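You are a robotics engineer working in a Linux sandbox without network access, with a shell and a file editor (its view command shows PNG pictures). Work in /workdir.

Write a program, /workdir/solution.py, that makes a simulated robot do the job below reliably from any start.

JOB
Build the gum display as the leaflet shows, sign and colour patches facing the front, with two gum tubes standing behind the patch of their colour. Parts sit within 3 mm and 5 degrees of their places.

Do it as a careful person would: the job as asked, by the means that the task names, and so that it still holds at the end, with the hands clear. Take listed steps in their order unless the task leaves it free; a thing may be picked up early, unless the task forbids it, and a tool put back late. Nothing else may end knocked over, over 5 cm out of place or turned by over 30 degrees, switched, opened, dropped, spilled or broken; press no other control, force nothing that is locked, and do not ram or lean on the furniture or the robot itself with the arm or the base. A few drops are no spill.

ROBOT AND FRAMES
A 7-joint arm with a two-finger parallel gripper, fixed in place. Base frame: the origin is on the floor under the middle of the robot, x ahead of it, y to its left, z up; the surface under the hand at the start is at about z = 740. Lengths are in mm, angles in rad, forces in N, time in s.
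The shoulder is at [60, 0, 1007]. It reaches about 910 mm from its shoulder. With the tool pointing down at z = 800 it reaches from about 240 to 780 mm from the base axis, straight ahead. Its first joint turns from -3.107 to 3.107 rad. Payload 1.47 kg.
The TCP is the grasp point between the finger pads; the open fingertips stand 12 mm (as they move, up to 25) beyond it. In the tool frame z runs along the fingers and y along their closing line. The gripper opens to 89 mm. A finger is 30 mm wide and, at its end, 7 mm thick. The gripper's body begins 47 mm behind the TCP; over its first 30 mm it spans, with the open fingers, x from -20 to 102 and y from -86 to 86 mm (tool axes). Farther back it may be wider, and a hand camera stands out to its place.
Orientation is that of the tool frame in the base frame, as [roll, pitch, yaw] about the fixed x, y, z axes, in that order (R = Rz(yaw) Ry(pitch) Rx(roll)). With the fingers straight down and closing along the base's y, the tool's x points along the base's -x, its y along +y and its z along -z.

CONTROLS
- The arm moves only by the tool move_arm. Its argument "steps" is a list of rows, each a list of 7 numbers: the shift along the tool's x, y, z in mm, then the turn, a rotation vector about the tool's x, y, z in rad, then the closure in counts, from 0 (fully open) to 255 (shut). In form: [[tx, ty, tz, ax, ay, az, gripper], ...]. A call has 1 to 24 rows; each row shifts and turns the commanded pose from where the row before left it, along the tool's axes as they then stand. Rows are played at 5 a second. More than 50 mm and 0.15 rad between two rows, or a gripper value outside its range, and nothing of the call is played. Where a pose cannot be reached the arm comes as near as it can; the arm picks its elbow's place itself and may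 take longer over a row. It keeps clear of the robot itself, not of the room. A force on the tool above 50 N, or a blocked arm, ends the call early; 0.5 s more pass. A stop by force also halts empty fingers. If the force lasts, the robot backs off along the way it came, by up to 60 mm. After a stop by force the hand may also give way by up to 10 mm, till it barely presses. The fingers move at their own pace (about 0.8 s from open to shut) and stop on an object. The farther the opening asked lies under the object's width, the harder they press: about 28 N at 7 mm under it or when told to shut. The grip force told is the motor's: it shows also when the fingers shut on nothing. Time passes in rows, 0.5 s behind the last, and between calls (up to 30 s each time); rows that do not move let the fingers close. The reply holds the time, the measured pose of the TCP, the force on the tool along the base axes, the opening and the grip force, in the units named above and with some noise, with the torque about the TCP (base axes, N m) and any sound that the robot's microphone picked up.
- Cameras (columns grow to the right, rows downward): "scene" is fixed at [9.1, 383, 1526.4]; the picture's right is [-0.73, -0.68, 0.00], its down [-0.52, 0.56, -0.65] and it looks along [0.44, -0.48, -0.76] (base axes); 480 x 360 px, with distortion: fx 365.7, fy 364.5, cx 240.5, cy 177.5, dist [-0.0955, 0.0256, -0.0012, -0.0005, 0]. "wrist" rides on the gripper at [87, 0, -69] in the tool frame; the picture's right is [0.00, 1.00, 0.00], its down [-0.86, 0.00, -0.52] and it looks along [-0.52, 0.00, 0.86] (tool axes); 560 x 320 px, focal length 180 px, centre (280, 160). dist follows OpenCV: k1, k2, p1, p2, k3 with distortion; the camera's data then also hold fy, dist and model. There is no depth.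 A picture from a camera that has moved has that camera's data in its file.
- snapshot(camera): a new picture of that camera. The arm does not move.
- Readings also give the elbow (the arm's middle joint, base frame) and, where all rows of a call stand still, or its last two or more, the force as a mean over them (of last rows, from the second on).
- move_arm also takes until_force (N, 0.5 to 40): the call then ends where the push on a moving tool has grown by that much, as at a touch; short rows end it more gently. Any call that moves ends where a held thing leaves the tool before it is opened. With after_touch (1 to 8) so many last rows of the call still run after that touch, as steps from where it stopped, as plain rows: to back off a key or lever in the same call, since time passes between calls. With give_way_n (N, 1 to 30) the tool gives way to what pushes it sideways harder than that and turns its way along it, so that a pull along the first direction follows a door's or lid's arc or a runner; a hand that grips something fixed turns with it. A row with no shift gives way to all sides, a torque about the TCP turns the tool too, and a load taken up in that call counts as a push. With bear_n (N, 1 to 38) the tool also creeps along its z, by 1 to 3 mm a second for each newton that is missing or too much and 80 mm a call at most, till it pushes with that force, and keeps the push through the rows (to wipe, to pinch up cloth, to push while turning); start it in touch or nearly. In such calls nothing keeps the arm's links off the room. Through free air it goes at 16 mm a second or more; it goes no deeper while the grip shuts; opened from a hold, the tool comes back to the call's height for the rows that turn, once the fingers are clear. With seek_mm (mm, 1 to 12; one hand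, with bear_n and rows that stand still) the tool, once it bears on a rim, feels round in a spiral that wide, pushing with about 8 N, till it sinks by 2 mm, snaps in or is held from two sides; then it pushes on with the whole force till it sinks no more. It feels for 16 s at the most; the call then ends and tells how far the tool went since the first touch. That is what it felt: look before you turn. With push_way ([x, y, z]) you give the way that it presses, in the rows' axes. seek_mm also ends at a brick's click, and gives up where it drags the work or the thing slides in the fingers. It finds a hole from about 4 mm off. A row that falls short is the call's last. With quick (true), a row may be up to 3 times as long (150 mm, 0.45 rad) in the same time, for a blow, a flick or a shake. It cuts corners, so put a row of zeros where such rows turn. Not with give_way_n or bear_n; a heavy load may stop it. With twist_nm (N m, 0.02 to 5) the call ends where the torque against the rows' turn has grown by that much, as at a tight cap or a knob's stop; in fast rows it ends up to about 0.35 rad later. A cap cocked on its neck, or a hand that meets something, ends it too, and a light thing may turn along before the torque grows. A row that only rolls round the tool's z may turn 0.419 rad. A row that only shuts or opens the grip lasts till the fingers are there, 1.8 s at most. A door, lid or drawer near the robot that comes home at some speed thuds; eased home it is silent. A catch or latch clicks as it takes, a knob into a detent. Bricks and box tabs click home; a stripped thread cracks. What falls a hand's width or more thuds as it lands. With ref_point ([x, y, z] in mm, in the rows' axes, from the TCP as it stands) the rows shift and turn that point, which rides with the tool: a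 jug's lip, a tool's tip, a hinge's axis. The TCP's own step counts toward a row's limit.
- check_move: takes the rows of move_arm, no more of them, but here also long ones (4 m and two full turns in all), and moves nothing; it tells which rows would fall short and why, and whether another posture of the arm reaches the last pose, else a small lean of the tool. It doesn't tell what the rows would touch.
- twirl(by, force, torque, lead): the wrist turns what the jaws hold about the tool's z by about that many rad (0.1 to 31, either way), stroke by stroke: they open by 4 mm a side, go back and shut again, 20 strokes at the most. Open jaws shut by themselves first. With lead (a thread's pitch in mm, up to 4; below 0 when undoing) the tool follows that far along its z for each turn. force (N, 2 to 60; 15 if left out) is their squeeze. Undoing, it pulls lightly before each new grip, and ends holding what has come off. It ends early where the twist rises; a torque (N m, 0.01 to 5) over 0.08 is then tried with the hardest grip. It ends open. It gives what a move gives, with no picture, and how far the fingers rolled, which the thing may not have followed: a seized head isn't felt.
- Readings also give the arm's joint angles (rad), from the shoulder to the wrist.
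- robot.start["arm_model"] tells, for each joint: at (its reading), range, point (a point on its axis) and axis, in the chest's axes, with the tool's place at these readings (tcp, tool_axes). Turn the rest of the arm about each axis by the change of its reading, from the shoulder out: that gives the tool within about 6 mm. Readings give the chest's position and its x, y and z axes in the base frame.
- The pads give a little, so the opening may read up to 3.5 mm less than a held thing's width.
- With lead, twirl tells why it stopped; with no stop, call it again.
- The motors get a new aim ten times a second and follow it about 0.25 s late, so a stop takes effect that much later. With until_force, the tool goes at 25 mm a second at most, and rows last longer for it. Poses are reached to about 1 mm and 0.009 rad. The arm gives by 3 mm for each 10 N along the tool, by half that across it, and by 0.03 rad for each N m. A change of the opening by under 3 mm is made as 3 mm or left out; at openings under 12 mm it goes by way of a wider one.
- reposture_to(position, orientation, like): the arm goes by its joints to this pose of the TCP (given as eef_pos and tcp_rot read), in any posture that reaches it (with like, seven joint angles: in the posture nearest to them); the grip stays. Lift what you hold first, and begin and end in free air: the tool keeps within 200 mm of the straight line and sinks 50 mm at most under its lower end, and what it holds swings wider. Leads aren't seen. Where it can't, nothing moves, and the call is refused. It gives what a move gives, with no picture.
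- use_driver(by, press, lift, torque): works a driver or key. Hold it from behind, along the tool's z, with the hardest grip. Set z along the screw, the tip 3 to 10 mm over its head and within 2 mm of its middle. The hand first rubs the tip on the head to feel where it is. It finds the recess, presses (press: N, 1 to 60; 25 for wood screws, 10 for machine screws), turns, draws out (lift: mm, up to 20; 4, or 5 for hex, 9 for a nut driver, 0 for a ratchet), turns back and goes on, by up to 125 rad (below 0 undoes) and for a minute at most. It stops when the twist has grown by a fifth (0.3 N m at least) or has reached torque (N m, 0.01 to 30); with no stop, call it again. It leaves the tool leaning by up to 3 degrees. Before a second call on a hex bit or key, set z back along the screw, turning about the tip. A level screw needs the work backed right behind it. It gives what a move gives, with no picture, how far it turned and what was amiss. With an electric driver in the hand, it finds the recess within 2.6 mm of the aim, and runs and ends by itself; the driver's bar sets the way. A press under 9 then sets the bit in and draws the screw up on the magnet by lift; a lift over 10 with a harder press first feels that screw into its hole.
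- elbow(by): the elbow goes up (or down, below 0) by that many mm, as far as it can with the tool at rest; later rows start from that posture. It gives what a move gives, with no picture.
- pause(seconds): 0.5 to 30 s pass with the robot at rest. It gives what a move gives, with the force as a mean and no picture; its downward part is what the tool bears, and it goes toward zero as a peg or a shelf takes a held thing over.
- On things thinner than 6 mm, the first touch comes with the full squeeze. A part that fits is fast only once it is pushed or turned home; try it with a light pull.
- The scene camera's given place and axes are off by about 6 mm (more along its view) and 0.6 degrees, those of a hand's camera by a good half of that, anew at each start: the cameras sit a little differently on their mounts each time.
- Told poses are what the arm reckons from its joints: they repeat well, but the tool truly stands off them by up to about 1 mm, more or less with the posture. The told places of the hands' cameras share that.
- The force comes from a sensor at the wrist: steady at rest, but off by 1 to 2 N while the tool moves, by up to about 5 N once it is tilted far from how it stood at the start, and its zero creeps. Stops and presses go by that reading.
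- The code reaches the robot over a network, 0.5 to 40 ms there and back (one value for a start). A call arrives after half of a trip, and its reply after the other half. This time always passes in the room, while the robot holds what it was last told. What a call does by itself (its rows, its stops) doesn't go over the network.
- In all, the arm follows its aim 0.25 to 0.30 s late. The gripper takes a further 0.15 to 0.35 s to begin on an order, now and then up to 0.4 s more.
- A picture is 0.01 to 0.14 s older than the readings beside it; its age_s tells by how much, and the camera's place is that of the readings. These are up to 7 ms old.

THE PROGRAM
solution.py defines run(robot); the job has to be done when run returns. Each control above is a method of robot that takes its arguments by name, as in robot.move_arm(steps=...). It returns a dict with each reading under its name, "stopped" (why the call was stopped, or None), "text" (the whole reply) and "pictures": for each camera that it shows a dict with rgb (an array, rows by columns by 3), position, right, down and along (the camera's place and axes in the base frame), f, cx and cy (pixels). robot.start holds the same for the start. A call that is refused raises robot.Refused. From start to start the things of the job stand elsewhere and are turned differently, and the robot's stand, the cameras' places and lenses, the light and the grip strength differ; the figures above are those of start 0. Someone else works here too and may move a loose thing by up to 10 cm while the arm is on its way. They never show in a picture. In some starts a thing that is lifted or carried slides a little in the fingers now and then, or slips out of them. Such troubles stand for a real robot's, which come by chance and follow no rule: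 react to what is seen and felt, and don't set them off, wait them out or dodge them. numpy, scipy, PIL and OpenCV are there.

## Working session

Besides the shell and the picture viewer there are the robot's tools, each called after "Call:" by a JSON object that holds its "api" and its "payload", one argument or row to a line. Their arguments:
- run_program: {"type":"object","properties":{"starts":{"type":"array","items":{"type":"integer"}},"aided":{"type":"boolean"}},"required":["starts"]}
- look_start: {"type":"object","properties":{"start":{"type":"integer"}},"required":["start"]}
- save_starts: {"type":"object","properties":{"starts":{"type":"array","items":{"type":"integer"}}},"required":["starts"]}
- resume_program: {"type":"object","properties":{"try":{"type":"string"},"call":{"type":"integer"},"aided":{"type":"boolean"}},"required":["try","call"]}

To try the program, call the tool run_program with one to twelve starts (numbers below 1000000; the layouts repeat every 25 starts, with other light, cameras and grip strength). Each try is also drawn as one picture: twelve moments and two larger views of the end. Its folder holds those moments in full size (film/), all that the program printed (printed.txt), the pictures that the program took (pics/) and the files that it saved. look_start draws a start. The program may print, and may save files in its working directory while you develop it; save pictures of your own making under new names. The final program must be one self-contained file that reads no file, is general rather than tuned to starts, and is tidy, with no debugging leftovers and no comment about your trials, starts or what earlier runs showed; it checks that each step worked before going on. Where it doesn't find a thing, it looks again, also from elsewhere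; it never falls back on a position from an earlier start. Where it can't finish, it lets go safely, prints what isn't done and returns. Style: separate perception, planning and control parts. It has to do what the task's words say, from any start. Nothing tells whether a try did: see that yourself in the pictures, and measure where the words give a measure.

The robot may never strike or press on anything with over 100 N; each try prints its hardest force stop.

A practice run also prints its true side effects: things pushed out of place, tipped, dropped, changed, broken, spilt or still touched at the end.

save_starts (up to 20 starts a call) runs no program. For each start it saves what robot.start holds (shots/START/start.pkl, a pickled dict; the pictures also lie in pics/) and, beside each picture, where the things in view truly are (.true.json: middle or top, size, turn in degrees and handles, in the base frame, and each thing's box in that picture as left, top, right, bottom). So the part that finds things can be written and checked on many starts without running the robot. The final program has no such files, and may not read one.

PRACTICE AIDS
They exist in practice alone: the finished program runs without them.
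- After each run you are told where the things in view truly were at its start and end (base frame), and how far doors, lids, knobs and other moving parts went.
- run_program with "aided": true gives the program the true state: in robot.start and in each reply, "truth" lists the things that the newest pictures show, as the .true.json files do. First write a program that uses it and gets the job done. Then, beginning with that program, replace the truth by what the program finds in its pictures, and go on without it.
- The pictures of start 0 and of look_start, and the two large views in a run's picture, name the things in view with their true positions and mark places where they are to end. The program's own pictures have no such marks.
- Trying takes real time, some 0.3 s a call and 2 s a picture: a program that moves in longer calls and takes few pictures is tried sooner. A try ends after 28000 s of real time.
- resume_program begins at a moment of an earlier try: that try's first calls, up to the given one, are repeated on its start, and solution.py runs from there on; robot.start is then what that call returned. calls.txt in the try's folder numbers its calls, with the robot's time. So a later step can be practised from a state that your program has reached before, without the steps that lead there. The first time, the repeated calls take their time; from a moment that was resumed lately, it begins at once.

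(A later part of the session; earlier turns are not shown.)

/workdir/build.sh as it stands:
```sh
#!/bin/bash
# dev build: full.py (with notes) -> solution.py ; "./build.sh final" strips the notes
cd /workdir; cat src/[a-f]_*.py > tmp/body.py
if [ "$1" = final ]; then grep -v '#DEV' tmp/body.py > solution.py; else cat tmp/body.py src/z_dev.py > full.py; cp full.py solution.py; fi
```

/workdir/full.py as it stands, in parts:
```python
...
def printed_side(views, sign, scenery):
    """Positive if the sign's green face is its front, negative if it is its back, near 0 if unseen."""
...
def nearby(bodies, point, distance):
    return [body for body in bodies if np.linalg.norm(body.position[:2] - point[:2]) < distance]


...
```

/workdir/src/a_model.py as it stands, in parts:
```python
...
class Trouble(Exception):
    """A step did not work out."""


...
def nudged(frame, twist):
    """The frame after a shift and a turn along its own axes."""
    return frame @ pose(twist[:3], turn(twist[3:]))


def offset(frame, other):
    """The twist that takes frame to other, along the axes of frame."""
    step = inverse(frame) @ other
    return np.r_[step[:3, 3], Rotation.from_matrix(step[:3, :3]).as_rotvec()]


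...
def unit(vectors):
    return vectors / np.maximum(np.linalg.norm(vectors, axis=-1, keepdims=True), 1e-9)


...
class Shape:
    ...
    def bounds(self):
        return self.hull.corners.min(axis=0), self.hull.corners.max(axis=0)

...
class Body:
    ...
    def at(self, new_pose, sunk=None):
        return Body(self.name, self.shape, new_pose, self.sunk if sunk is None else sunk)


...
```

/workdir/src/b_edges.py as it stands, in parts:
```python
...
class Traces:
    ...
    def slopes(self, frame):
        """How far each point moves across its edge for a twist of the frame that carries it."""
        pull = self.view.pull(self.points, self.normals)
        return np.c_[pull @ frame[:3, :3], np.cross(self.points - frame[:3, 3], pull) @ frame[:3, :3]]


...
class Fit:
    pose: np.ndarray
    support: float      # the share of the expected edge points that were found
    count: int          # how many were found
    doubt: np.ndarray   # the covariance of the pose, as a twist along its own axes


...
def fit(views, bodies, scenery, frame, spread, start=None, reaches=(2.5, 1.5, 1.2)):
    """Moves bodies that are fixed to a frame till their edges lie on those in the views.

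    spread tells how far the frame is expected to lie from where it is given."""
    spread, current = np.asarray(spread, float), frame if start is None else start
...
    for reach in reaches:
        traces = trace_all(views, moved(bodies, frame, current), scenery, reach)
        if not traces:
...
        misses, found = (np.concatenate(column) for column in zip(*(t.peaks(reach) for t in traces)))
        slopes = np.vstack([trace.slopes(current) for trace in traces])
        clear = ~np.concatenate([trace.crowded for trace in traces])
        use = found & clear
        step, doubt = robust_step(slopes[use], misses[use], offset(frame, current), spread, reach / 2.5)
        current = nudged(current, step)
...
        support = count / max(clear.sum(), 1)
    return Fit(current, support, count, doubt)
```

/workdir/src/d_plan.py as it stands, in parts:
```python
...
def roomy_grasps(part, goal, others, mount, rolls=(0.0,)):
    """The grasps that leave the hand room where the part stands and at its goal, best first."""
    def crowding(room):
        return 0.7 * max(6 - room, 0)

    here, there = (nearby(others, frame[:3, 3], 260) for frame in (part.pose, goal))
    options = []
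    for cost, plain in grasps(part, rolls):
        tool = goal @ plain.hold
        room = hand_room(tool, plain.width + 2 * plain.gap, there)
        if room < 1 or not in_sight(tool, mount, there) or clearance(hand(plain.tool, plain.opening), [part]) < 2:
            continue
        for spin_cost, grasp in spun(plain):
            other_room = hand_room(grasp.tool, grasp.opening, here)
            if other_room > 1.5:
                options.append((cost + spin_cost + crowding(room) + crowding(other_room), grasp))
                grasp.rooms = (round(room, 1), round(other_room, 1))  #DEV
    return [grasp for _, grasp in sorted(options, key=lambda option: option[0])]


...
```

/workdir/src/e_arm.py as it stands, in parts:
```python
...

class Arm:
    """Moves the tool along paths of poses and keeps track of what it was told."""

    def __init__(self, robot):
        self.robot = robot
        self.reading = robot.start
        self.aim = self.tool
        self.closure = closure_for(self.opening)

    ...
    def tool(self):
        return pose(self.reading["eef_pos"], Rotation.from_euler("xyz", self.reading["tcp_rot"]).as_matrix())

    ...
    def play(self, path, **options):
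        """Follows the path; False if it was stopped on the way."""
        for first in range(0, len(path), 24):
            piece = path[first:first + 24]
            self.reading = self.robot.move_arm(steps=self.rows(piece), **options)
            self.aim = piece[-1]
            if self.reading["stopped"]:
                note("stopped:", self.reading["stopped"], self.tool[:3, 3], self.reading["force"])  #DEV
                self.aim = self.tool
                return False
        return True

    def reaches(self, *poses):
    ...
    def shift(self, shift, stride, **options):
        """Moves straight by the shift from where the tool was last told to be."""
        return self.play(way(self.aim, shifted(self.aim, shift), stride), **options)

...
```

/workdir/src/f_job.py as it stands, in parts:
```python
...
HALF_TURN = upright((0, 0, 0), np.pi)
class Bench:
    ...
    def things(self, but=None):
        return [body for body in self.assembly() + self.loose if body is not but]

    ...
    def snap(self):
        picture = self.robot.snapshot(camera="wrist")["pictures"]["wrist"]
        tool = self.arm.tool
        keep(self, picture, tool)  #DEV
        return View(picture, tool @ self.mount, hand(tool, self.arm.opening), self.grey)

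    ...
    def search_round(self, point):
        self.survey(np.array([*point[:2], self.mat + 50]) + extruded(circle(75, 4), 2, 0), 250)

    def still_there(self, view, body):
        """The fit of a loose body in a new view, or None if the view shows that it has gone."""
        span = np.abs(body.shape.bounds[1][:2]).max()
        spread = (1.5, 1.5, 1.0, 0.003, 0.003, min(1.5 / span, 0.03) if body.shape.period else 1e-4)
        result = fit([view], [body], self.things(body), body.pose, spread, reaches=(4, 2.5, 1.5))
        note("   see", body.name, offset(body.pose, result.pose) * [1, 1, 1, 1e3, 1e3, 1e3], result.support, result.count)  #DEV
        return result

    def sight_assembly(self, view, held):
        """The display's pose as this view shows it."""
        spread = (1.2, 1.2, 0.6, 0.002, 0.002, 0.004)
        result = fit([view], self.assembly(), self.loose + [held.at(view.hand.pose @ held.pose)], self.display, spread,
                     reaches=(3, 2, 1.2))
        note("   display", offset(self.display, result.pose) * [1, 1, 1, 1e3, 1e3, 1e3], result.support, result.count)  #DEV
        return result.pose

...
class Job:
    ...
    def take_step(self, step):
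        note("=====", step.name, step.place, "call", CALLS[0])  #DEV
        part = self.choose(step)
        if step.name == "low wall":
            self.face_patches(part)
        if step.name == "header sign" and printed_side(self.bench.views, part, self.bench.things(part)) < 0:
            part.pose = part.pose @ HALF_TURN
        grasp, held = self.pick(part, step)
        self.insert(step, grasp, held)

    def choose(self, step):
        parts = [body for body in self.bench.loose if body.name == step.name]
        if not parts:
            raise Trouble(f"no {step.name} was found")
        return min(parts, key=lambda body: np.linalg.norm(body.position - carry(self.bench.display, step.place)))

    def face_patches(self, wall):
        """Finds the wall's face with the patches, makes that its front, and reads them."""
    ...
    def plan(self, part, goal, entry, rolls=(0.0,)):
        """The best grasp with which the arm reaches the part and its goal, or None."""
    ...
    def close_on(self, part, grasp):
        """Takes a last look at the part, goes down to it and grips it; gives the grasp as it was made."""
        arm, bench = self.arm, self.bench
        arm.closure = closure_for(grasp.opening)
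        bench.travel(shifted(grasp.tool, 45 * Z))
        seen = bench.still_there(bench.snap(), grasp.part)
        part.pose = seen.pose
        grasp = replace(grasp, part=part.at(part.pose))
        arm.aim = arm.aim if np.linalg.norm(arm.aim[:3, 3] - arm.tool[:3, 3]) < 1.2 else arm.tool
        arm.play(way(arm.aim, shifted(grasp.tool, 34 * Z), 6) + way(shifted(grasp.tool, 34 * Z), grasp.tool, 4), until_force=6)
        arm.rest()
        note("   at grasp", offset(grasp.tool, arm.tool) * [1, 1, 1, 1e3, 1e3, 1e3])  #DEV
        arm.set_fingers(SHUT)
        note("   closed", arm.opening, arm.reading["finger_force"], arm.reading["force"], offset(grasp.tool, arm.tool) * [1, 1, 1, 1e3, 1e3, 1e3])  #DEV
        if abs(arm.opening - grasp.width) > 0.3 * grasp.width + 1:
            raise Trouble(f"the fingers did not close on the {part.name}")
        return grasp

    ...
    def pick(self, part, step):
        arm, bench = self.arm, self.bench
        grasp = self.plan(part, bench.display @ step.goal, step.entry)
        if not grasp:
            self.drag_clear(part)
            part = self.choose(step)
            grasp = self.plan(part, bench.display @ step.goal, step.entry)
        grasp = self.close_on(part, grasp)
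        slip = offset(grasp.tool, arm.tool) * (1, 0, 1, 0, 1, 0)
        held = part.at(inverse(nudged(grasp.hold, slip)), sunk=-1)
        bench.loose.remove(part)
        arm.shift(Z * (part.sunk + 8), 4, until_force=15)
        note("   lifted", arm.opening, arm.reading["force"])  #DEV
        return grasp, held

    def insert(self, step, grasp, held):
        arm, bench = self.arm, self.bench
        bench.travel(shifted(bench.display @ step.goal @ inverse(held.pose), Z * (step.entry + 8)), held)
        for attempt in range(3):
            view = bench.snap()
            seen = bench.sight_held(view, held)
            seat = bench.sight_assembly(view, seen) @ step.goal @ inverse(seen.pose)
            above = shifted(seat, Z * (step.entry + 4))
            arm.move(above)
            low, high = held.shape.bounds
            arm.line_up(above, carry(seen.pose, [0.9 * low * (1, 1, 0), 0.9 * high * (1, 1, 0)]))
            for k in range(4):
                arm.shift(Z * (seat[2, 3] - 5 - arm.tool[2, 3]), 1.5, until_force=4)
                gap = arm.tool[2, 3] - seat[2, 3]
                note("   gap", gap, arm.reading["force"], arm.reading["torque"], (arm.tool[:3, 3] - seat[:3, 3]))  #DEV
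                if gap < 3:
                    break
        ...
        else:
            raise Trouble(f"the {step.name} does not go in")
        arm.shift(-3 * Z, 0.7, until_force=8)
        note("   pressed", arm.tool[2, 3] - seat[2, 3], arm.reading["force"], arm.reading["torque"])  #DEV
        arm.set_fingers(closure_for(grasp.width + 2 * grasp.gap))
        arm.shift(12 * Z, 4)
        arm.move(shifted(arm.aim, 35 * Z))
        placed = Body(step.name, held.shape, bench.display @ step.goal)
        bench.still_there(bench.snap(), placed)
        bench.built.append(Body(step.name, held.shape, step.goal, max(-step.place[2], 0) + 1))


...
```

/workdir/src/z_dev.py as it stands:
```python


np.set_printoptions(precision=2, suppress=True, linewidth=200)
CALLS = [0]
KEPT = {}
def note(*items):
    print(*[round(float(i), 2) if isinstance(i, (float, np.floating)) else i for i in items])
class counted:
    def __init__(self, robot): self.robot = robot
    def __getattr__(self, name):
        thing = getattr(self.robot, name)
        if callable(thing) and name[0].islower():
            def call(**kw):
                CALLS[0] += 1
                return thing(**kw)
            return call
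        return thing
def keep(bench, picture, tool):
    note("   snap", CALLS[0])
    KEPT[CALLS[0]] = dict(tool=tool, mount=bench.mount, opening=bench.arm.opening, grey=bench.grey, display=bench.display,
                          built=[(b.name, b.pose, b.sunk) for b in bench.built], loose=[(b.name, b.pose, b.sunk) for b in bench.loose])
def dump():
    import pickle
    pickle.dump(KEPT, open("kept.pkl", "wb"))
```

Call:
{"api": "run_program", "payload": {
  "starts": [0]
}}

```text
start 0: the program ran to its end; ended at 150 s after 106 calls; force stops 0; side effects: none; picture: runs/013_start0/film.png
truly, at the start (base frame, mm): side panel middle [482.0, -235.0, 802.0], turned -90.0 degrees; side panel middle [482.0, -349.0, 802.0], turned -90.0 degrees; step block middle [462.0, 184.0, 763.0], turned -90.0 degrees; low wall middle [280.0, 157.0, 776.0], turned -90.0 degrees; medium wall middle [356.0, 157.0, 785.0], turned -90.0 degrees; tall wall middle [318.0, 157.0, 790.0], turned -90.0 degrees; lane divider middle [482.0, -197.0, 777.0], turned -90.0 degrees; lane divider middle [482.0, -273.0, 777.0], turned -90.0 degrees; lane divider middle [482.0, -311.0, 777.0], turned -90.0 degrees; sign post middle [540.0, 225.0, 820.0], turned -90.0 degrees; sign post middle [540.0, 145.0, 820.0], turned -90.0 degrees; header sign middle [394.0, 157.0, 789.0], turned -90.0 degrees; teal gum tube middle [358.0, -198.0, 787.0], turned -55.0 degrees; teal gum tube middle [290.0, -266.0, 787.0], turned -106.0 degrees; orange gum tube middle [358.0, -334.0, 787.0], turned -21.0 degrees; orange gum tube middle [298.0, -112.0, 787.0], turned -33.0 degrees
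truly, at the end (base frame, mm): side panel middle [495.0, -140.0, 806.0], turned -90.0 degrees; side panel middle [495.0, 50.0, 806.0], turned -90.0 degrees; step block middle [499.0, 179.0, 763.0], turned -89.0 degrees; low wall middle [280.0, 157.0, 776.0], turned -90.0 degrees; medium wall middle [356.0, 157.0, 785.0], turned -90.0 degrees; tall wall middle [318.0, 157.0, 790.0], turned -90.0 degrees; lane divider middle [482.0, -197.0, 777.0], turned -90.0 degrees; lane divider middle [482.0, -273.0, 777.0], turned -90.0 degrees; lane divider middle [482.0, -311.0, 777.0], turned -90.0 degrees; sign post middle [540.0, 225.0, 820.0], turned -90.0 degrees; sign post middle [540.0, 145.0, 820.0], turned -90.0 degrees; header sign middle [394.0, 157.0, 789.0], turned -90.0 degrees; teal gum tube middle [358.0, -198.0, 787.0], turned -55.0 degrees; teal gum tube middle [290.0, -266.0, 787.0], turned -106.0 degrees; orange gum tube middle [358.0, -334.0, 787.0], turned -21.0 degrees; orange gum tube middle [298.0, -112.0, 787.0], turned -33.0 degrees
34  0.25 -0.07] [ 2.93 -0.1  -2.42]
stopped: stopped in row 14: the force on the tool changed by as much as was asked; the commanded pose now lies on the row's line, as far along as the tool got [ 502.  -139.6  837.7] [0.0, 0.1, 0.2]
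   gap -0.4 [0.0, 0.1, 0.2] [-0.01, -0.02, 0.02] [ 0.64 -0.28 -0.4 ]
   pressed -0.4 [-2.9, 0.8, 6.2] [0.03, 0.05, 0.03]
   snap 78
   see side panel [ 0.36  0.03 -0.74 -0.58  1.84 -4.61] 0.98 61
===== side panel (0, 95.0, -12.0) call 78
grasp [ 5.    0.   79.15] [180.   0.] (np.float64(15.0), np.float64(15.0))
   snap 81
   see side panel [ 0.75 -0.05 -0.05 -2.3   2.28 -4.44] 1.0 61
   at grasp [-0.46  0.06 -0.01  5.97 -1.32 -7.04]
   closed 5.1 26.8 [0.5, 0.6, 0.2] [-0.46  0.06 -0.01  5.98 -0.33 -5.03]
   lifted 4.9 [0.2, 0.1, -0.5]
move error [ 1.43 -0.66  0.4  -7.06  1.34  4.31]
   snap 89
   held [-0.3  -0.22  0.78  2.41 -2.35  0.4 ] [0.23 0.14 0.33 1.36 2.5  2.54] 0.89 71
   held [-0.12 -0.21  0.52  2.35 -2.1   0.02] [0.18 0.13 0.27 1.33 1.8  2.5 ] 0.88 70
   display [ 0.19 -0.36  0.07  0.73  1.71  0.68] 0.92 301
   line up [0.04 0.09 0.02 0.69] [ 4.49  1.73 -5.39]
   line up [-0.88 -0.36 -0.87 -0.76] [4.5  1.69 3.61]
   line up [ 0.02  0.24  0.03 -0.16] [4.5  1.69 3.61]
stopped: stopped in row 5: the force on the tool changed by as much as was asked; the commanded pose now lies on the row's line, as far along as the tool got [500.5  50.  851.3] [0.2, 0.6, -0.3]
   gap 13.45 [0.2, 0.6, -0.3] [0.05, 0.11, -0.04] [ 0.61  0.24 13.45]
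   wiggled 11.75 [-0.6, 2.4, -0.3] [0.18, 0.08, -0.1]
stopped: stopped in row 12: the force on the tool changed by as much as was asked; the commanded pose now lies on the row's line, as far along as the tool got [500.3  50.4 837.6] [0.6, 1.4, 0.6]
   gap -0.25 [0.6, 1.4, 0.6] [0.01, 0.0, -0.06] [ 0.41  0.64 -0.25]
   pressed -0.25 [-0.1, 2.2, 6.3] [0.06, 0.11, -0.08]
   snap 100
   see side panel [-0.96 -0.33 -0.96 -3.1  -0.13 -1.73] 1.0 60
===== step block (24.0, 0, 0) call 100
grasp [ 0.    0.   41.07] [90.  0.] (np.float64(15.0), np.float64(5.2))
   snap 103
   see step block [-1.5  -1.81  1.31 -0.54 -0.11  6.2 ] 0.4 62
stopped: stopped in row 11: the force on the tool changed by as much as was asked; the commanded pose now lies on the row's line, as far along as the tool got [461.3 182.5 799.6] [-0.9, 0.0, 2.2]
   at grasp [-0.29  0.3  -9.18  1.75  4.78  1.11]
   closed 0.0 22.4 [0.0, 0.1, 0.0] [ 0.31  0.21 -8.78 -2.43  0.78  2.13]
Not finished: the fingers did not close on the step block
```

```bash
cd /workdir; grep -v "^    " runs/013_start0/printed.txt | grep -v snap | cut -c1-200 | head -60; sed -n 60,80p runs/013_start0/calls.txt | cut -c1-200
```

```text
base [(1.0, 164), (0.92, 152), (0.92, 152)]
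turns [(0.99, 244), (0.85, 212)]
calibration [-0.1  -0.65  2.28  5.35 -2.25  1.5 ] rms 0.51
display [495.03 -44.67 770.08] 0.04 grey [93.3  90.74 86.29]
move error [ 1.11  0.52 -0.15  1.64  0.   -2.48]
move error [-0.12 -0.47  1.16 -0.55 -0.   -2.48]
move error [ 1.1   0.53  0.24 -2.08  2.    3.97]
found sign post [ 45.85 190.62 -18.36  -0.09  -0.07   0.09]
found sign post [ 46.73 271.01 -18.33   0.08  -0.49  -1.12]
found side panel [ -12.66 -304.7   -15.83   -0.28   -0.05    0.1 ]
found side panel [ -12.68 -190.04  -15.59    0.23   -0.07    0.15]
found teal gum tube [-136.84 -153.54  -21.71    0.13   -0.13   -0.04]
found orange gum tube [-137.09 -289.88  -21.77    0.11    0.19   -0.04]
found purple gum tube [-136.89 -221.93  -21.97    0.11   -0.19   -0.04]
found white gum tube [-136.87  -85.59  -21.54    0.02    0.1    -0.04]
found teal gum tube [-205.09 -222.3   -22.01    0.08   -0.09   -0.04]
found orange gum tube [-197.2   -67.54  -21.7     0.24    0.1    -0.04]
found purple gum tube [-204.63 -289.63  -22.02    0.21   -0.23   -0.04]
found white gum tube [-214.71 -150.92  -21.85    0.1    -0.08   -0.04]
found tall wall [-177.    202.76  -16.51    0.17    0.26   -0.03]
found header sign [-100.66  201.69  -16.6     0.05   -0.15    0.04]
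found medium wall [-138.71  202.66  -17.      0.24    0.03   -0.02]
found lane divider [ -13.23 -152.54  -16.99    0.02   -0.17    0.18]
found lane divider [ -12.71 -266.63  -16.85   -0.1    -0.24    0.17]
found lane divider [ -13.16 -228.32  -16.63   -0.02   -0.2     0.19]
found low wall [-214.78  202.57  -17.16    0.06    0.06   -0.01]
found step block [-32.37 229.57 -21.55   0.1   -0.12   0.06]
===== side panel (0, -95.0, -12.0) call 62
grasp [ 5.    0.   79.15] [180.   0.] (np.float64(15.0), np.float64(15.0))
   see side panel [ 1.12  0.17  0.03 -4.19  1.32 -2.25] 0.97 56
   at grasp [ 0.78  0.11 -0.33 -2.94 -1.58 -3.99]
   closed 5.1 26.8 [0.0, -0.1, 0.1] [ 0.78  0.11 -0.23 -2.94 -1.58 -3.99]
   lifted 4.9 [0.4, 0.3, -0.3]
   held [-1.23  0.13  1.71  1.14 -6.29 -4.22] [0.32 0.13 0.34 1.36 2.69 2.37] 0.88 65
   held [-0.35  0.04  0.84  0.84 -1.46 -3.48] [0.22 0.12 0.27 1.33 1.88 2.26] 0.89 68
   display [-0.11  0.44  0.01  2.66  1.63  1.2 ] 0.94 320
   line up [ 0.26 -0.34  0.25 -0.07] [ 2.93 -0.1  -2.42]
stopped: stopped in row 14: the force on the tool changed by as much as was asked; the commanded pose now lies on the row's line, as far along as the tool got [ 502.  -139.6  837.7] [0.0, 0.1, 0.2]
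   gap -0.4 [0.0, 0.1, 0.2] [-0.01, -0.02, 0.02] [ 0.64 -0.28 -0.4 ]
   pressed -0.4 [-2.9, 0.8, 6.2] [0.03, 0.05, 0.03]
   see side panel [ 0.36  0.03 -0.74 -0.58  1.84 -4.61] 0.98 61
===== side panel (0, 95.0, -12.0) call 78
grasp [ 5.    0.   79.15] [180.   0.] (np.float64(15.0), np.float64(15.0))
   see side panel [ 0.75 -0.05 -0.05 -2.3   2.28 -4.44] 1.0 61
   at grasp [-0.46  0.06 -0.01  5.97 -1.32 -7.04]
   closed 5.1 26.8 [0.5, 0.6, 0.2] [-0.46  0.06 -0.01  5.98 -0.33 -5.03]
   lifted 4.9 [0.2, 0.1, -0.5]
move error [ 1.43 -0.66  0.4  -7.06  1.34  4.31]
   held [-0.3  -0.22  0.78  2.41 -2.35  0.4 ] [0.23 0.14 0.33 1.36 2.5  2.54] 0.89 71
   held [-0.12 -0.21  0.52  2.35 -2.1   0.02] [0.18 0.13 0.27 1.33 1.8  2.5 ] 0.88 70
   display [ 0.19 -0.36  0.07  0.73  1.71  0.68] 0.92 301
   line up [0.04 0.09 0.02 0.69] [ 4.49  1.73 -5.39]
   line up [-0.88 -0.36 -0.87 -0.76] [4.5  1.69 3.61]
   line up [ 0.02  0.24  0.03 -0.16] [4.5  1.69 3.61]
stopped: stopped in row 5: the force on the tool changed by as much as was asked; the commanded pose now lies on the row's line, as far along as the tool got [500.5  50.  851.3] [0.2, 0.6, -0.3]
   gap 13.45 [0.2, 0.6, -0.3] [0.05, 0.11, -0.04] [ 0.61  0.24 13.45]
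   wiggled 11.75 [-0.6, 2.4, -0.3] [0.18, 0.08, -0.1]
stopped: stopped in row 12: the force on the tool changed by as much as was asked; the commanded pose now lies on the row's line, as far along as the tool got [500.3  50.4 837.6] [0.6, 1.4, 0.6]
   gap -0.25 [0.6, 1.4, 0.6] [0.01, 0.0, -0.06] [ 0.41  0.64 -0.25]
   pressed -0.25 [-0.1, 2.2, 6.3] [0.06, 0.11, -0.08]
60 59.1 s check_move
61 61.9 s move_arm
62 62.0 s snapshot
63 75.8 s check_move
64 80.0 s move_arm
65 80.0 s snapshot
66 82.9 s move_arm
67 83.9 s move_arm
68 85.7 s move_arm
69 87.2 s move_arm
70 91.2 s move_arm
71 91.2 s snapshot
72 92.5 s move_arm
73 95.7 s move_arm
74 97.3 s move_arm
75 99.3 s move_arm
76 100.7 s move_arm
77 101.9 s move_arm
78 101.9 s snapshot
79 102.1 s check_move
80 104.9 s move_arm
```

```bash
cd /workdir; export OMP_NUM_THREADS=1 OPENBLAS_NUM_THREADS=1
python3 - <<'E'
s=open('src/b_edges.py').read()
s=s.replace('''        count = int((use & (np.abs(misses - slopes @ step) < 0.85)).sum())
        support = count / max(clear.sum(), 1)
''','''        good = use & (np.abs(misses - slopes @ step) < 0.85)
        says = (unit(slopes[:, :3]) ** 2)[:, :2]
        says = np.c_[says > 2 * says[:, ::-1], np.ones(len(says))]
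        shares = (good @ says + 1) / (clear @ says + 2)
        count, expected, support = int(good.sum()), int(clear.sum()), (shares[2] + shares.min()) / 2
        SHARES[:] = shares  #DEV
''')
s=s.replace('''    support, count, doubt = 0.0, 0, np.diag(spread ** 2)
''','')
s=s.replace("return Fit(current, 0.0, 0, doubt)","return Fit(current, 0.0, 0, 0, np.diag(spread ** 2))")
s=s.replace("return Fit(current, support, count, doubt)","return Fit(current, support, count, expected, doubt)")
s=s.replace('''    support: float      # the share of the expected edge points that were found
    count: int          # how many were found
''','''    support: float      # the share of edge points found, with weight on those that run crosswise
    count: int          # how many edge points were found
    expected: int       # how many should have shown
''')
open('src/b_edges.py','w').write(s)
s=open('src/z_dev.py').read()
s=s.replace("KEPT = {}","KEPT = {}\nSHARES = np.zeros(3)")
open('src/z_dev.py','w').write(s)

s=open('src/e_arm.py').read()
s=s.replace('''            self.aim = piece[-1]
            if self.reading["stopped"]:
                note("stopped:", self.reading["stopped"], self.tool[:3, 3], self.reading["force"])  #DEV
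                self.aim = self.tool
                return False
''','''            if self.reading["stopped"]:
                note("   stopped:", self.reading["stopped"][:70], self.tool[:3, 3], self.reading["force"])  #DEV
                self.aim = nearest_on([self.aim] + piece, self.tool)
                return False
            self.aim = piece[-1]
''')
s=s.replace('''class Arm:''','''def nearest_on(path, tool):
    """The pose on the path that the tool has got to; the tool's own if it has left the path."""
    poses = [nudged(before, share * offset(before, after))
             for before, after in zip(path, path[1:]) for share in np.linspace(0, 1, 11)]
    misses = [np.linalg.norm(offset(tool, other) * np.repeat([1, 100], 3)) for other in poses]
    return poses[np.argmin(misses)] if min(misses) < 2.5 else tool


class Arm:''')
open('src/e_arm.py','w').write(s)

s=open('src/f_job.py').read()
a=s.index('    def still_there(');b=s.index('    def sight_assembly(')
s=s[:a]+'''    def sight(self, view, body):
        """The fit of an upright body that should stand where it was last seen."""
        span = np.abs(body.shape.bounds[1][:2]).max()
        spread = (1.5, 1.5, 1.0, 0.003, 0.003, min(1.5 / span, 0.03) if body.shape.period else 1e-4)
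        result = fit([view], [body], self.things(body), body.pose, spread, reaches=(4, 2.5, 1.5))
        note("   see", body.name, offset(body.pose, result.pose) * [1, 1, 1, 1e3, 1e3, 1e3], result.support, result.count, result.expected, SHARES)  #DEV
        return result

    def confirm(self, part):
        """Checks that the part and its free-standing neighbours are where they were; finds them again if not."""
        view = self.snap()
        seen = self.sight(view, part)
        gone = [part] * (seen.support < 0.55)
        for body in nearby(self.loose, part.position, 190):
            if body is not part and body.sunk < 2:
                result = self.sight(view, body)
                gone += [body] * (result.expected > 25 and result.support < 0.3)
        part.pose = seen.pose
        for body in gone:
            note("gone", body.name, body.position)  #DEV
            self.loose.remove(body)
            self.search_round(body.position)
        return not gone

'''+s[b:]
s=s.replace("bench.still_there(bench.snap(), placed)","bench.sight(bench.snap(), placed)")
s=s.replace('''        seen = bench.still_there(bench.snap(), grasp.part)
        part.pose = seen.pose
        grasp = replace(grasp, part=part.at(part.pose))
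        arm.aim = arm.aim if np.linalg.norm(arm.aim[:3, 3] - arm.tool[:3, 3]) < 1.2 else arm.tool
''','''        part.pose = grasp.part.pose
        if not bench.confirm(part):
            raise Setback("things have been moved")
        grasp = replace(grasp, part=part)
''')
s=s.replace('''        part = self.choose(step)
        if step.name == "low wall":
            self.face_patches(part)
        if step.name == "header sign" and printed_side(self.bench.views, part, self.bench.things(part)) < 0:
            part.pose = part.pose @ HALF_TURN
        grasp, held = self.pick(part, step)
        self.insert(step, grasp, held)
''','''        for _ in range(6):
            try:
                part = self.choose(step)
                if step.name == "low wall":
                    self.face_patches(part)
                if step.name == "header sign" and printed_side(self.bench.views, part, self.bench.things(part)) < 0:
                    part.pose = part.pose @ HALF_TURN
                grasp, held = self.pick(part, step)
                self.insert(step, grasp, held)
                return
            except Setback as setback:
                print(f"{step.name}: {setback}; trying again")
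        raise Trouble(f"the {step.name} could not be put in place")
''')
s=s.replace('''            part = self.choose(step)
            grasp = self.plan(part, bench.display @ step.goal, step.entry)
''','''            raise Setback("it had to be drawn clear first")
''')
s=s.replace('''        arm.shift(Z * (part.sunk + 8), 4, until_force=15)
''','''        arm.shift(Z * (part.sunk + 8), 4, until_force=15)
''')
s=s.replace('''            view = bench.snap()
            seen = bench.sight_held''','''            view = bench.snap()
            note("   width", arm.opening)  #DEV
            if arm.opening < 0.5 * grasp.width:
                raise Trouble("lost it")
            seen = bench.sight_held''')
open('src/f_job.py','w').write(s)
s=open('src/a_model.py').read()
s=s.replace('''    """A step did not work out."""
''','''    """The job cannot go on."""


class Setback(Trouble):
    """A step did not work out, but can be begun again."""
''')
open('src/a_model.py','w').write(s)
E
./build.sh; python3 -c "import full"
```

```text
(no output)
```

Call:
{"api": "run_program", "payload": {
  "starts": [0,19]
}}

```text
start 0: the program crashed; ended at 82 s after 66 calls; force stops 0; side effects: none; picture: runs/014_start0/film.png
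truly, at the start (base frame, mm): side panel middle [482.0, -235.0, 802.0], turned -90.0 degrees; side panel middle [482.0, -349.0, 802.0], turned -90.0 degrees; step block middle [462.0, 184.0, 763.0], turned -90.0 degrees; low wall middle [280.0, 157.0, 776.0], turned -90.0 degrees; medium wall middle [356.0, 157.0, 785.0], turned -90.0 degrees; tall wall middle [318.0, 157.0, 790.0], turned -90.0 degrees; lane divider middle [482.0, -197.0, 777.0], turned -90.0 degrees; lane divider middle [482.0, -273.0, 777.0], turned -90.0 degrees; lane divider middle [482.0, -311.0, 777.0], turned -90.0 degrees; sign post middle [540.0, 225.0, 820.0], turned -90.0 degrees; sign post middle [540.0, 145.0, 820.0], turned -90.0 degrees; header sign middle [394.0, 157.0, 789.0], turned -90.0 degrees; teal gum tube middle [358.0, -198.0, 787.0], turned -55.0 degrees; teal gum tube middle [290.0, -266.0, 787.0], turned -106.0 degrees; orange gum tube middle [358.0, -334.0, 787.0], turned -21.0 degrees; orange gum tube middle [298.0, -112.0, 787.0], turned -33.0 degrees
truly, at the end (base frame, mm): side panel middle [482.0, -235.0, 802.0], turned -90.0 degrees; side panel middle [482.0, -349.0, 802.0], turned -90.0 degrees; step block middle [462.0, 184.0, 763.0], turned -90.0 degrees; low wall middle [280.0, 157.0, 776.0], turned -90.0 degrees; medium wall middle [356.0, 157.0, 785.0], turned -90.0 degrees; tall wall middle [318.0, 157.0, 790.0], turned -90.0 degrees; lane divider middle [482.0, -197.0, 777.0], turned -90.0 degrees; lane divider middle [482.0, -273.0, 777.0], turned -90.0 degrees; lane divider middle [482.0, -311.0, 777.0], turned -90.0 degrees; sign post middle [540.0, 225.0, 820.0], turned -90.0 degrees; sign post middle [540.0, 145.0, 820.0], turned -90.0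 degrees; header sign middle [394.0, 157.0, 789.0], turned -90.0 degrees; teal gum tube middle [358.0, -198.0, 787.0], turned -55.0 degrees; teal gum tube middle [290.0, -266.0, 787.0], turned -106.0 degrees; orange gum tube middle [358.0, -334.0, 787.0], turned -21.0 degrees; orange gum tube middle [298.0, -112.0, 787.0], turned -33.0 degrees
.74] 0.15 0.87 439
    medium wall [356.44 157.72 753.75] -179.85 0.86 439
    medium wall [356.48 109.73 753.66] -179.91 0.39 294
found medium wall [-138.28  202.79  -16.73    0.11   -0.01    0.04]
    lane divider [ 482.97 -311.11  753.23] 0.13 0.87 261
    lane divider [ 482.25 -196.94  753.07] 0.12 0.87 241
    lane divider [ 494.67 -311.06  755.53] 0.13 0.5 218
found lane divider [ -13.11 -152.21  -17.46   -0.01    0.07    0.01]
    lane divider [ 482.97 -311.11  753.23] 0.13 0.87 261
    lane divider [ 494.67 -311.06  755.53] 0.13 0.5 218
    lane divider [ 471.78 -311.15  750.98] 0.03 0.5 229
found lane divider [ -12.61 -266.38  -17.34   -0.13    0.02    0.02]
    lane divider [ 482.61 -272.84  753.32] 0.17 0.93 216
    lane divider [ 472.02 -272.89  751.18] 0.13 0.52 189
    lane divider [ 482.57 -275.13  753.4 ] 179.24 0.43 94
found lane divider [ -12.9  -228.11  -17.23   -0.01    0.02    0.06]
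    low wall [279.97 156.72 753.73] 0.23 0.81 337
    low wall [280.03 156.96 753.77] -179.77 0.77 334
    low wall [280.18 141.29 753.85] 0.2 0.56 303
found low wall [-214.71  201.84  -16.76   -0.19    0.2     0.12]
    step block [462.32 185.03 749.02] 0.16 0.86 488
    step block [462.41 170.25 748.91] 0.19 0.43 304
    step block [462.32 185.03 749.02] -179.84 0.87 489
found step block [-32.3  229.8  -21.41   0.15   0.21   0.05]
===== side panel (0, -95.0, -12.0) call 63
grasp [ 5.    0.   79.15] [180.   0.] (np.float64(15.0), np.float64(15.0))
   snap 66
   see side panel [ 1.05 -0.1   0.2  -3.38  1.13 -0.39] 0.91 59 61 [0.88 0.95 0.95]
Traceback (most recent call last):
  File "solution.py", line 1459, in run
    Job(robot).run()
    ~~~~~~~~~~~~~~^^
  File "solution.py", line 1320, in run
    self.take_step(step)
    ~~~~~~~~~~~~~~^^^^^^
  File "solution.py", line 1334, in take_step
    grasp, held = self.pick(part, step)
                  ~~~~~~~~~^^^^^^^^^^^^
  File "solution.py", line 1409, in pick
    grasp = self.close_on(part, grasp)
  File "solution.py", line 1376, in close_on
    if not bench.confirm(part):
           ~~~~~~~~~~~~~^^^^^^
  File "solution.py", line 1278, in confirm
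    gone = [part] * (seen.support < 0.55)
           ~~~~~~~^~~~~~~~~~~~~~~~~~~~~~~
TypeError: can't multiply sequence by non-int of type 'numpy.bool'

start 19: the program crashed; ended at 81 s after 65 calls; force stops 0; side effects: none; picture: runs/014_start19/film.png
truly, at the start (base frame, mm): side panel middle [719.0, 175.0, 802.0], turned -45.0 degrees; side panel middle [800.0, 94.0, 802.0], turned -45.0 degrees; step block middle [409.0, 457.0, 763.0], turned -45.0 degrees; low wall middle [299.0, 309.0, 776.0], turned -45.0 degrees; medium wall middle [353.0, 363.0, 785.0], turned -45.0 degrees; tall wall middle [326.0, 336.0, 790.0], turned -45.0 degrees; lane divider middle [692.0, 202.0, 777.0], turned -45.0 degrees; lane divider middle [746.0, 148.0, 777.0], turned -45.0 degrees; lane divider middle [773.0, 121.0, 777.0], turned -45.0 degrees; sign post middle [435.0, 541.0, 820.0], turned -45.0 degrees; sign post middle [491.0, 484.0, 820.0], turned -45.0 degrees; header sign middle [380.0, 390.0, 789.0], turned -45.0 degrees; teal gum tube middle [605.0, 113.0, 787.0], turned -10.0 degrees; teal gum tube middle [605.0, 17.0, 787.0], turned -61.0 degrees; orange gum tube middle [708.0, 36.0, 787.0], turned 34.0 degrees; orange gum tube middle [509.0, 113.0, 787.0], turned -95.0 degrees
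truly, at the end (base frame, mm): side panel middle [719.0, 175.0, 802.0], turned -45.0 degrees; side panel middle [800.0, 94.0, 802.0], turned -45.0 degrees; step block middle [409.0, 457.0, 763.0], turned -45.0 degrees; low wall middle [299.0, 309.0, 776.0], turned -45.0 degrees; medium wall middle [353.0, 363.0, 785.0], turned -45.0 degrees; tall wall middle [326.0, 336.0, 790.0], turned -45.0 degrees; lane divider middle [692.0, 202.0, 777.0], turned -45.0 degrees; lane divider middle [746.0, 148.0, 777.0], turned -45.0 degrees; lane divider middle [773.0, 121.0, 777.0], turned -45.0 degrees; sign post middle [435.0, 541.0, 820.0], turned -45.0 degrees; sign post middle [491.0, 484.0, 820.0], turned -45.0 degrees; header sign middle [380.0, 390.0, 789.0], turned -45.0 degrees; teal gum tube middle [605.0, 113.0, 787.0], turned -10.0 degrees; teal gum tube middle [605.0, 17.0, 787.0], turned -61.0 degrees; orange gum tube middle [708.0, 36.0, 787.0], turned 34.0 degrees; orange gum tube middle [509.0, 113.0, 787.0], turned -95.0 degrees
all [352.87 364.03 753.92] 44.94 0.89 408
    medium wall [386.8  330.16 754.05] 44.72 0.3 250
    medium wall [358.38 358.45 753.55] 44.95 0.36 309
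found medium wall [-138.33  202.01  -17.07   -0.08    0.07   -0.11]
    lane divider [773.08 121.58 753.97] 45.05 0.9 248
    lane divider [692.6  202.33 753.41] 45.02 0.87 244
    lane divider [767.44 115.86 752.14] 45.0 0.51 229
found lane divider [ -13.12 -266.68  -17.02   -0.11    0.02   -0.01]
    lane divider [692.6  202.33 753.41] 45.02 0.87 244
    lane divider [683.97 193.64 750.92] 45.09 0.5 213
    lane divider [700.37 210.27 755.31] 45.11 0.46 212
found lane divider [ -12.8  -152.68  -17.57    0.05   -0.08   -0.04]
    lane divider [746.11 148.57 753.8 ] 45.12 0.87 213
    lane divider [748.44 147.13 752.64] -136.05 0.35 86
    lane divider [749.04 151.44 754.81] 45.11 0.48 203
found lane divider [ -13.05 -228.53  -17.18   -0.04    0.03    0.06]
    low wall [298.74 310.51 753.13] 45.07 0.85 316
    low wall [310.86 299.32 754.43] 45.23 0.5 244
    low wall [289.19 320.25 753.31] 45.06 0.59 205
found low wall [-214.45  202.52  -17.9     0.17    0.      0.01]
    step block [408.61 458.16 749.78] 44.97 0.83 454
    step block [425.2  441.5  750.06] 45.01 0.32 256
    step block [403.04 463.68 749.95] 44.99 0.43 297
found step block [-32.33 229.05 -21.16   0.01  -0.01  -0.09]
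===== side panel (0, -95.0, -12.0) call 62
grasp [ 5.    0.   79.15] [180.   0.] (np.float64(15.0), np.float64(15.0))
   snap 65
   see side panel [-1.08  0.02 -0.26  1.24 -3.31  1.74] 0.88 58 64 [0.88 0.88 0.89]
Traceback (most recent call last):
  File "solution.py", line 1459, in run
    Job(robot).run()
    ~~~~~~~~~~~~~~^^
  File "solution.py", line 1320, in run
    self.take_step(step)
    ~~~~~~~~~~~~~~^^^^^^
  File "solution.py", line 1334, in take_step
    grasp, held = self.pick(part, step)
                  ~~~~~~~~~^^^^^^^^^^^^
  File "solution.py", line 1409, in pick
    grasp = self.close_on(part, grasp)
  File "solution.py", line 1376, in close_on
    if not bench.confirm(part):
           ~~~~~~~~~~~~~^^^^^^
  File "solution.py", line 1278, in confirm
    gone = [part] * (seen.support < 0.55)
           ~~~~~~~^~~~~~~~~~~~~~~~~~~~~~~
TypeError: can't multiply sequence by non-int of type 'numpy.bool'
```

```bash
cd /workdir; export OMP_NUM_THREADS=1 OPENBLAS_NUM_THREADS=1
python3 - <<'E'
s=open('src/b_edges.py').read()
s=s.replace("(shares[2] + shares.min()) / 2","float(shares[2] + shares.min()) / 2")
open('src/b_edges.py','w').write(s)
s=open('src/z_dev.py').read()
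s=s.replace("def note(*items):\n    print(*[round(float(i), 2) if isinstance(i, (float, np.floating)) else i for i in items])","""LOG = []
def note(*items):
    LOG.append(" ".join(str(round(float(i), 2) if isinstance(i, (float, np.floating)) else i) for i in items))""")
s+='''    open("log.txt", "w").write("\\n".join(LOG) + "\\n")
'''
open('src/z_dev.py','w').write(s)
s=open('src/d_plan.py').read()
s=s.replace("(round(room, 1), round(other_room, 1))","np.array([room, other_room])")
open('src/d_plan.py','w').write(s)
E
./build.sh; python3 -c "import full"
```

```text
(no output)
```

Call:
{"api": "run_program", "payload": {
  "starts": [0,19]
}}

```text
start 0: the program ran to its end; ended at 887 s after 503 calls; force stops 0; side effects: none; picture: runs/015_start0/film.png
truly, at the start (base frame, mm): side panel middle [482.0, -235.0, 802.0], turned -90.0 degrees; side panel middle [482.0, -349.0, 802.0], turned -90.0 degrees; step block middle [462.0, 184.0, 763.0], turned -90.0 degrees; low wall middle [280.0, 157.0, 776.0], turned -90.0 degrees; medium wall middle [356.0, 157.0, 785.0], turned -90.0 degrees; tall wall middle [318.0, 157.0, 790.0], turned -90.0 degrees; lane divider middle [482.0, -197.0, 777.0], turned -90.0 degrees; lane divider middle [482.0, -273.0, 777.0], turned -90.0 degrees; lane divider middle [482.0, -311.0, 777.0], turned -90.0 degrees; sign post middle [540.0, 225.0, 820.0], turned -90.0 degrees; sign post middle [540.0, 145.0, 820.0], turned -90.0 degrees; header sign middle [394.0, 157.0, 789.0], turned -90.0 degrees; teal gum tube middle [358.0, -198.0, 787.0], turned -55.0 degrees; teal gum tube middle [290.0, -266.0, 787.0], turned -106.0 degrees; orange gum tube middle [358.0, -334.0, 787.0], turned -21.0 degrees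; orange gum tube middle [298.0, -112.0, 787.0], turned -33.0 degrees
truly, at the end (base frame, mm): side panel middle [494.0, -140.0, 806.0], turned -90.0 degrees; side panel middle [495.0, 51.0, 806.0], turned -90.0 degrees; step block middle [519.0, -45.0, 785.0], turned -90.0 degrees; low wall middle [446.0, -44.0, 794.0], turned -90.0 degrees; medium wall middle [494.0, -44.0, 803.0], turned -90.0 degrees; tall wall middle [542.0, -45.0, 808.0], turned -90.0 degrees; lane divider middle [494.0, 3.0, 825.0], turned -91.0 degrees; lane divider middle [494.0, -45.0, 825.0], turned -90.0 degrees; lane divider middle [494.0, -92.0, 825.0], turned -90.0 degrees; sign post middle [571.0, 30.0, 824.0], turned -90.0 degrees; sign post middle [571.0, -120.0, 824.0], turned -90.0 degrees; header sign middle [571.0, -45.0, 898.0], turned -90.0 degrees; teal gum tube middle [519.0, 28.0, 837.0], turned -29.0 degrees; teal gum tube middle [473.0, 28.0, 809.0], turned -64.0 degrees; orange gum tube middle [471.0, -20.0, 809.0], turned 25.0 degrees; orange gum tube middle [520.0, -20.0, 837.0], turned -13.0 degrees

start 19: the program ran to its end; ended at 298 s after 176 calls; force stops 0; side effects: gd wall2 is still touched; picture: runs/015_start19/film.png
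truly, at the start (base frame, mm): side panel middle [719.0, 175.0, 802.0], turned -45.0 degrees; side panel middle [800.0, 94.0, 802.0], turned -45.0 degrees; step block middle [409.0, 457.0, 763.0], turned -45.0 degrees; low wall middle [299.0, 309.0, 776.0], turned -45.0 degrees; medium wall middle [353.0, 363.0, 785.0], turned -45.0 degrees; tall wall middle [326.0, 336.0, 790.0], turned -45.0 degrees; lane divider middle [692.0, 202.0, 777.0], turned -45.0 degrees; lane divider middle [746.0, 148.0, 777.0], turned -45.0 degrees; lane divider middle [773.0, 121.0, 777.0], turned -45.0 degrees; sign post middle [435.0, 541.0, 820.0], turned -45.0 degrees; sign post middle [491.0, 484.0, 820.0], turned -45.0 degrees; header sign middle [380.0, 390.0, 789.0], turned -45.0 degrees; teal gum tube middle [605.0, 113.0, 787.0], turned -10.0 degrees; teal gum tube middle [605.0, 17.0, 787.0], turned -61.0 degrees; orange gum tube middle [708.0, 36.0, 787.0], turned 34.0 degrees; orange gum tube middle [509.0, 113.0, 787.0], turned -95.0 degrees
truly, at the end (base frame, mm): side panel middle [661.0, 251.0, 806.0], turned -45.0 degrees; side panel middle [526.0, 385.0, 806.0], turned -45.0 degrees; step block middle [610.0, 335.0, 785.0], turned -45.0 degrees; low wall middle [299.0, 309.0, 776.0], turned -45.0 degrees; medium wall middle [353.0, 363.0, 785.0], turned -45.0 degrees; tall wall middle [628.0, 352.0, 894.0], turned -45.0 degrees; lane divider middle [692.0, 202.0, 777.0], turned -45.0 degrees; lane divider middle [746.0, 148.0, 777.0], turned -45.0 degrees; lane divider middle [773.0, 121.0, 777.0], turned -45.0 degrees; sign post middle [435.0, 541.0, 820.0], turned -45.0 degrees; sign post middle [491.0, 484.0, 820.0], turned -45.0 degrees; header sign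 middle [380.0, 390.0, 789.0], turned -45.0 degrees; teal gum tube middle [605.0, 113.0, 787.0], turned -10.0 degrees; teal gum tube middle [605.0, 17.0, 787.0], turned -61.0 degrees; orange gum tube middle [708.0, 36.0, 787.0], turned 34.0 degrees; orange gum tube middle [509.0, 113.0, 787.0], turned -95.0 degrees
Not finished: the tall wall does not go in
```

```bash
cd /workdir && ls && wc -l src/*.py && cat build.sh
```

```text
ba1.py
ba2.py
ba3.py
ba4.py
build.sh
devfit.py
devlib.py
dv.py
full.py
head_dev.py
montage.py
pics
runs
shots
solution.py
src
start0
t_base.py
t_plan.py
t_survey.py
tmp
  395 src/a_model.py
  264 src/b_edges.py
  163 src/c_find.py
  210 src/d_plan.py
  101 src/e_arm.py
  330 src/f_job.py
   27 src/z_dev.py
 1490 total
#!/bin/bash
# dev build: full.py (with notes) -> solution.py ; "./build.sh final" strips the notes
cd /workdir; cat src/[a-f]_*.py > tmp/body.py
if [ "$1" = final ]; then grep -v '#DEV' tmp/body.py > solution.py; else cat tmp/body.py src/z_dev.py > full.py; cp full.py solution.py; fi
```

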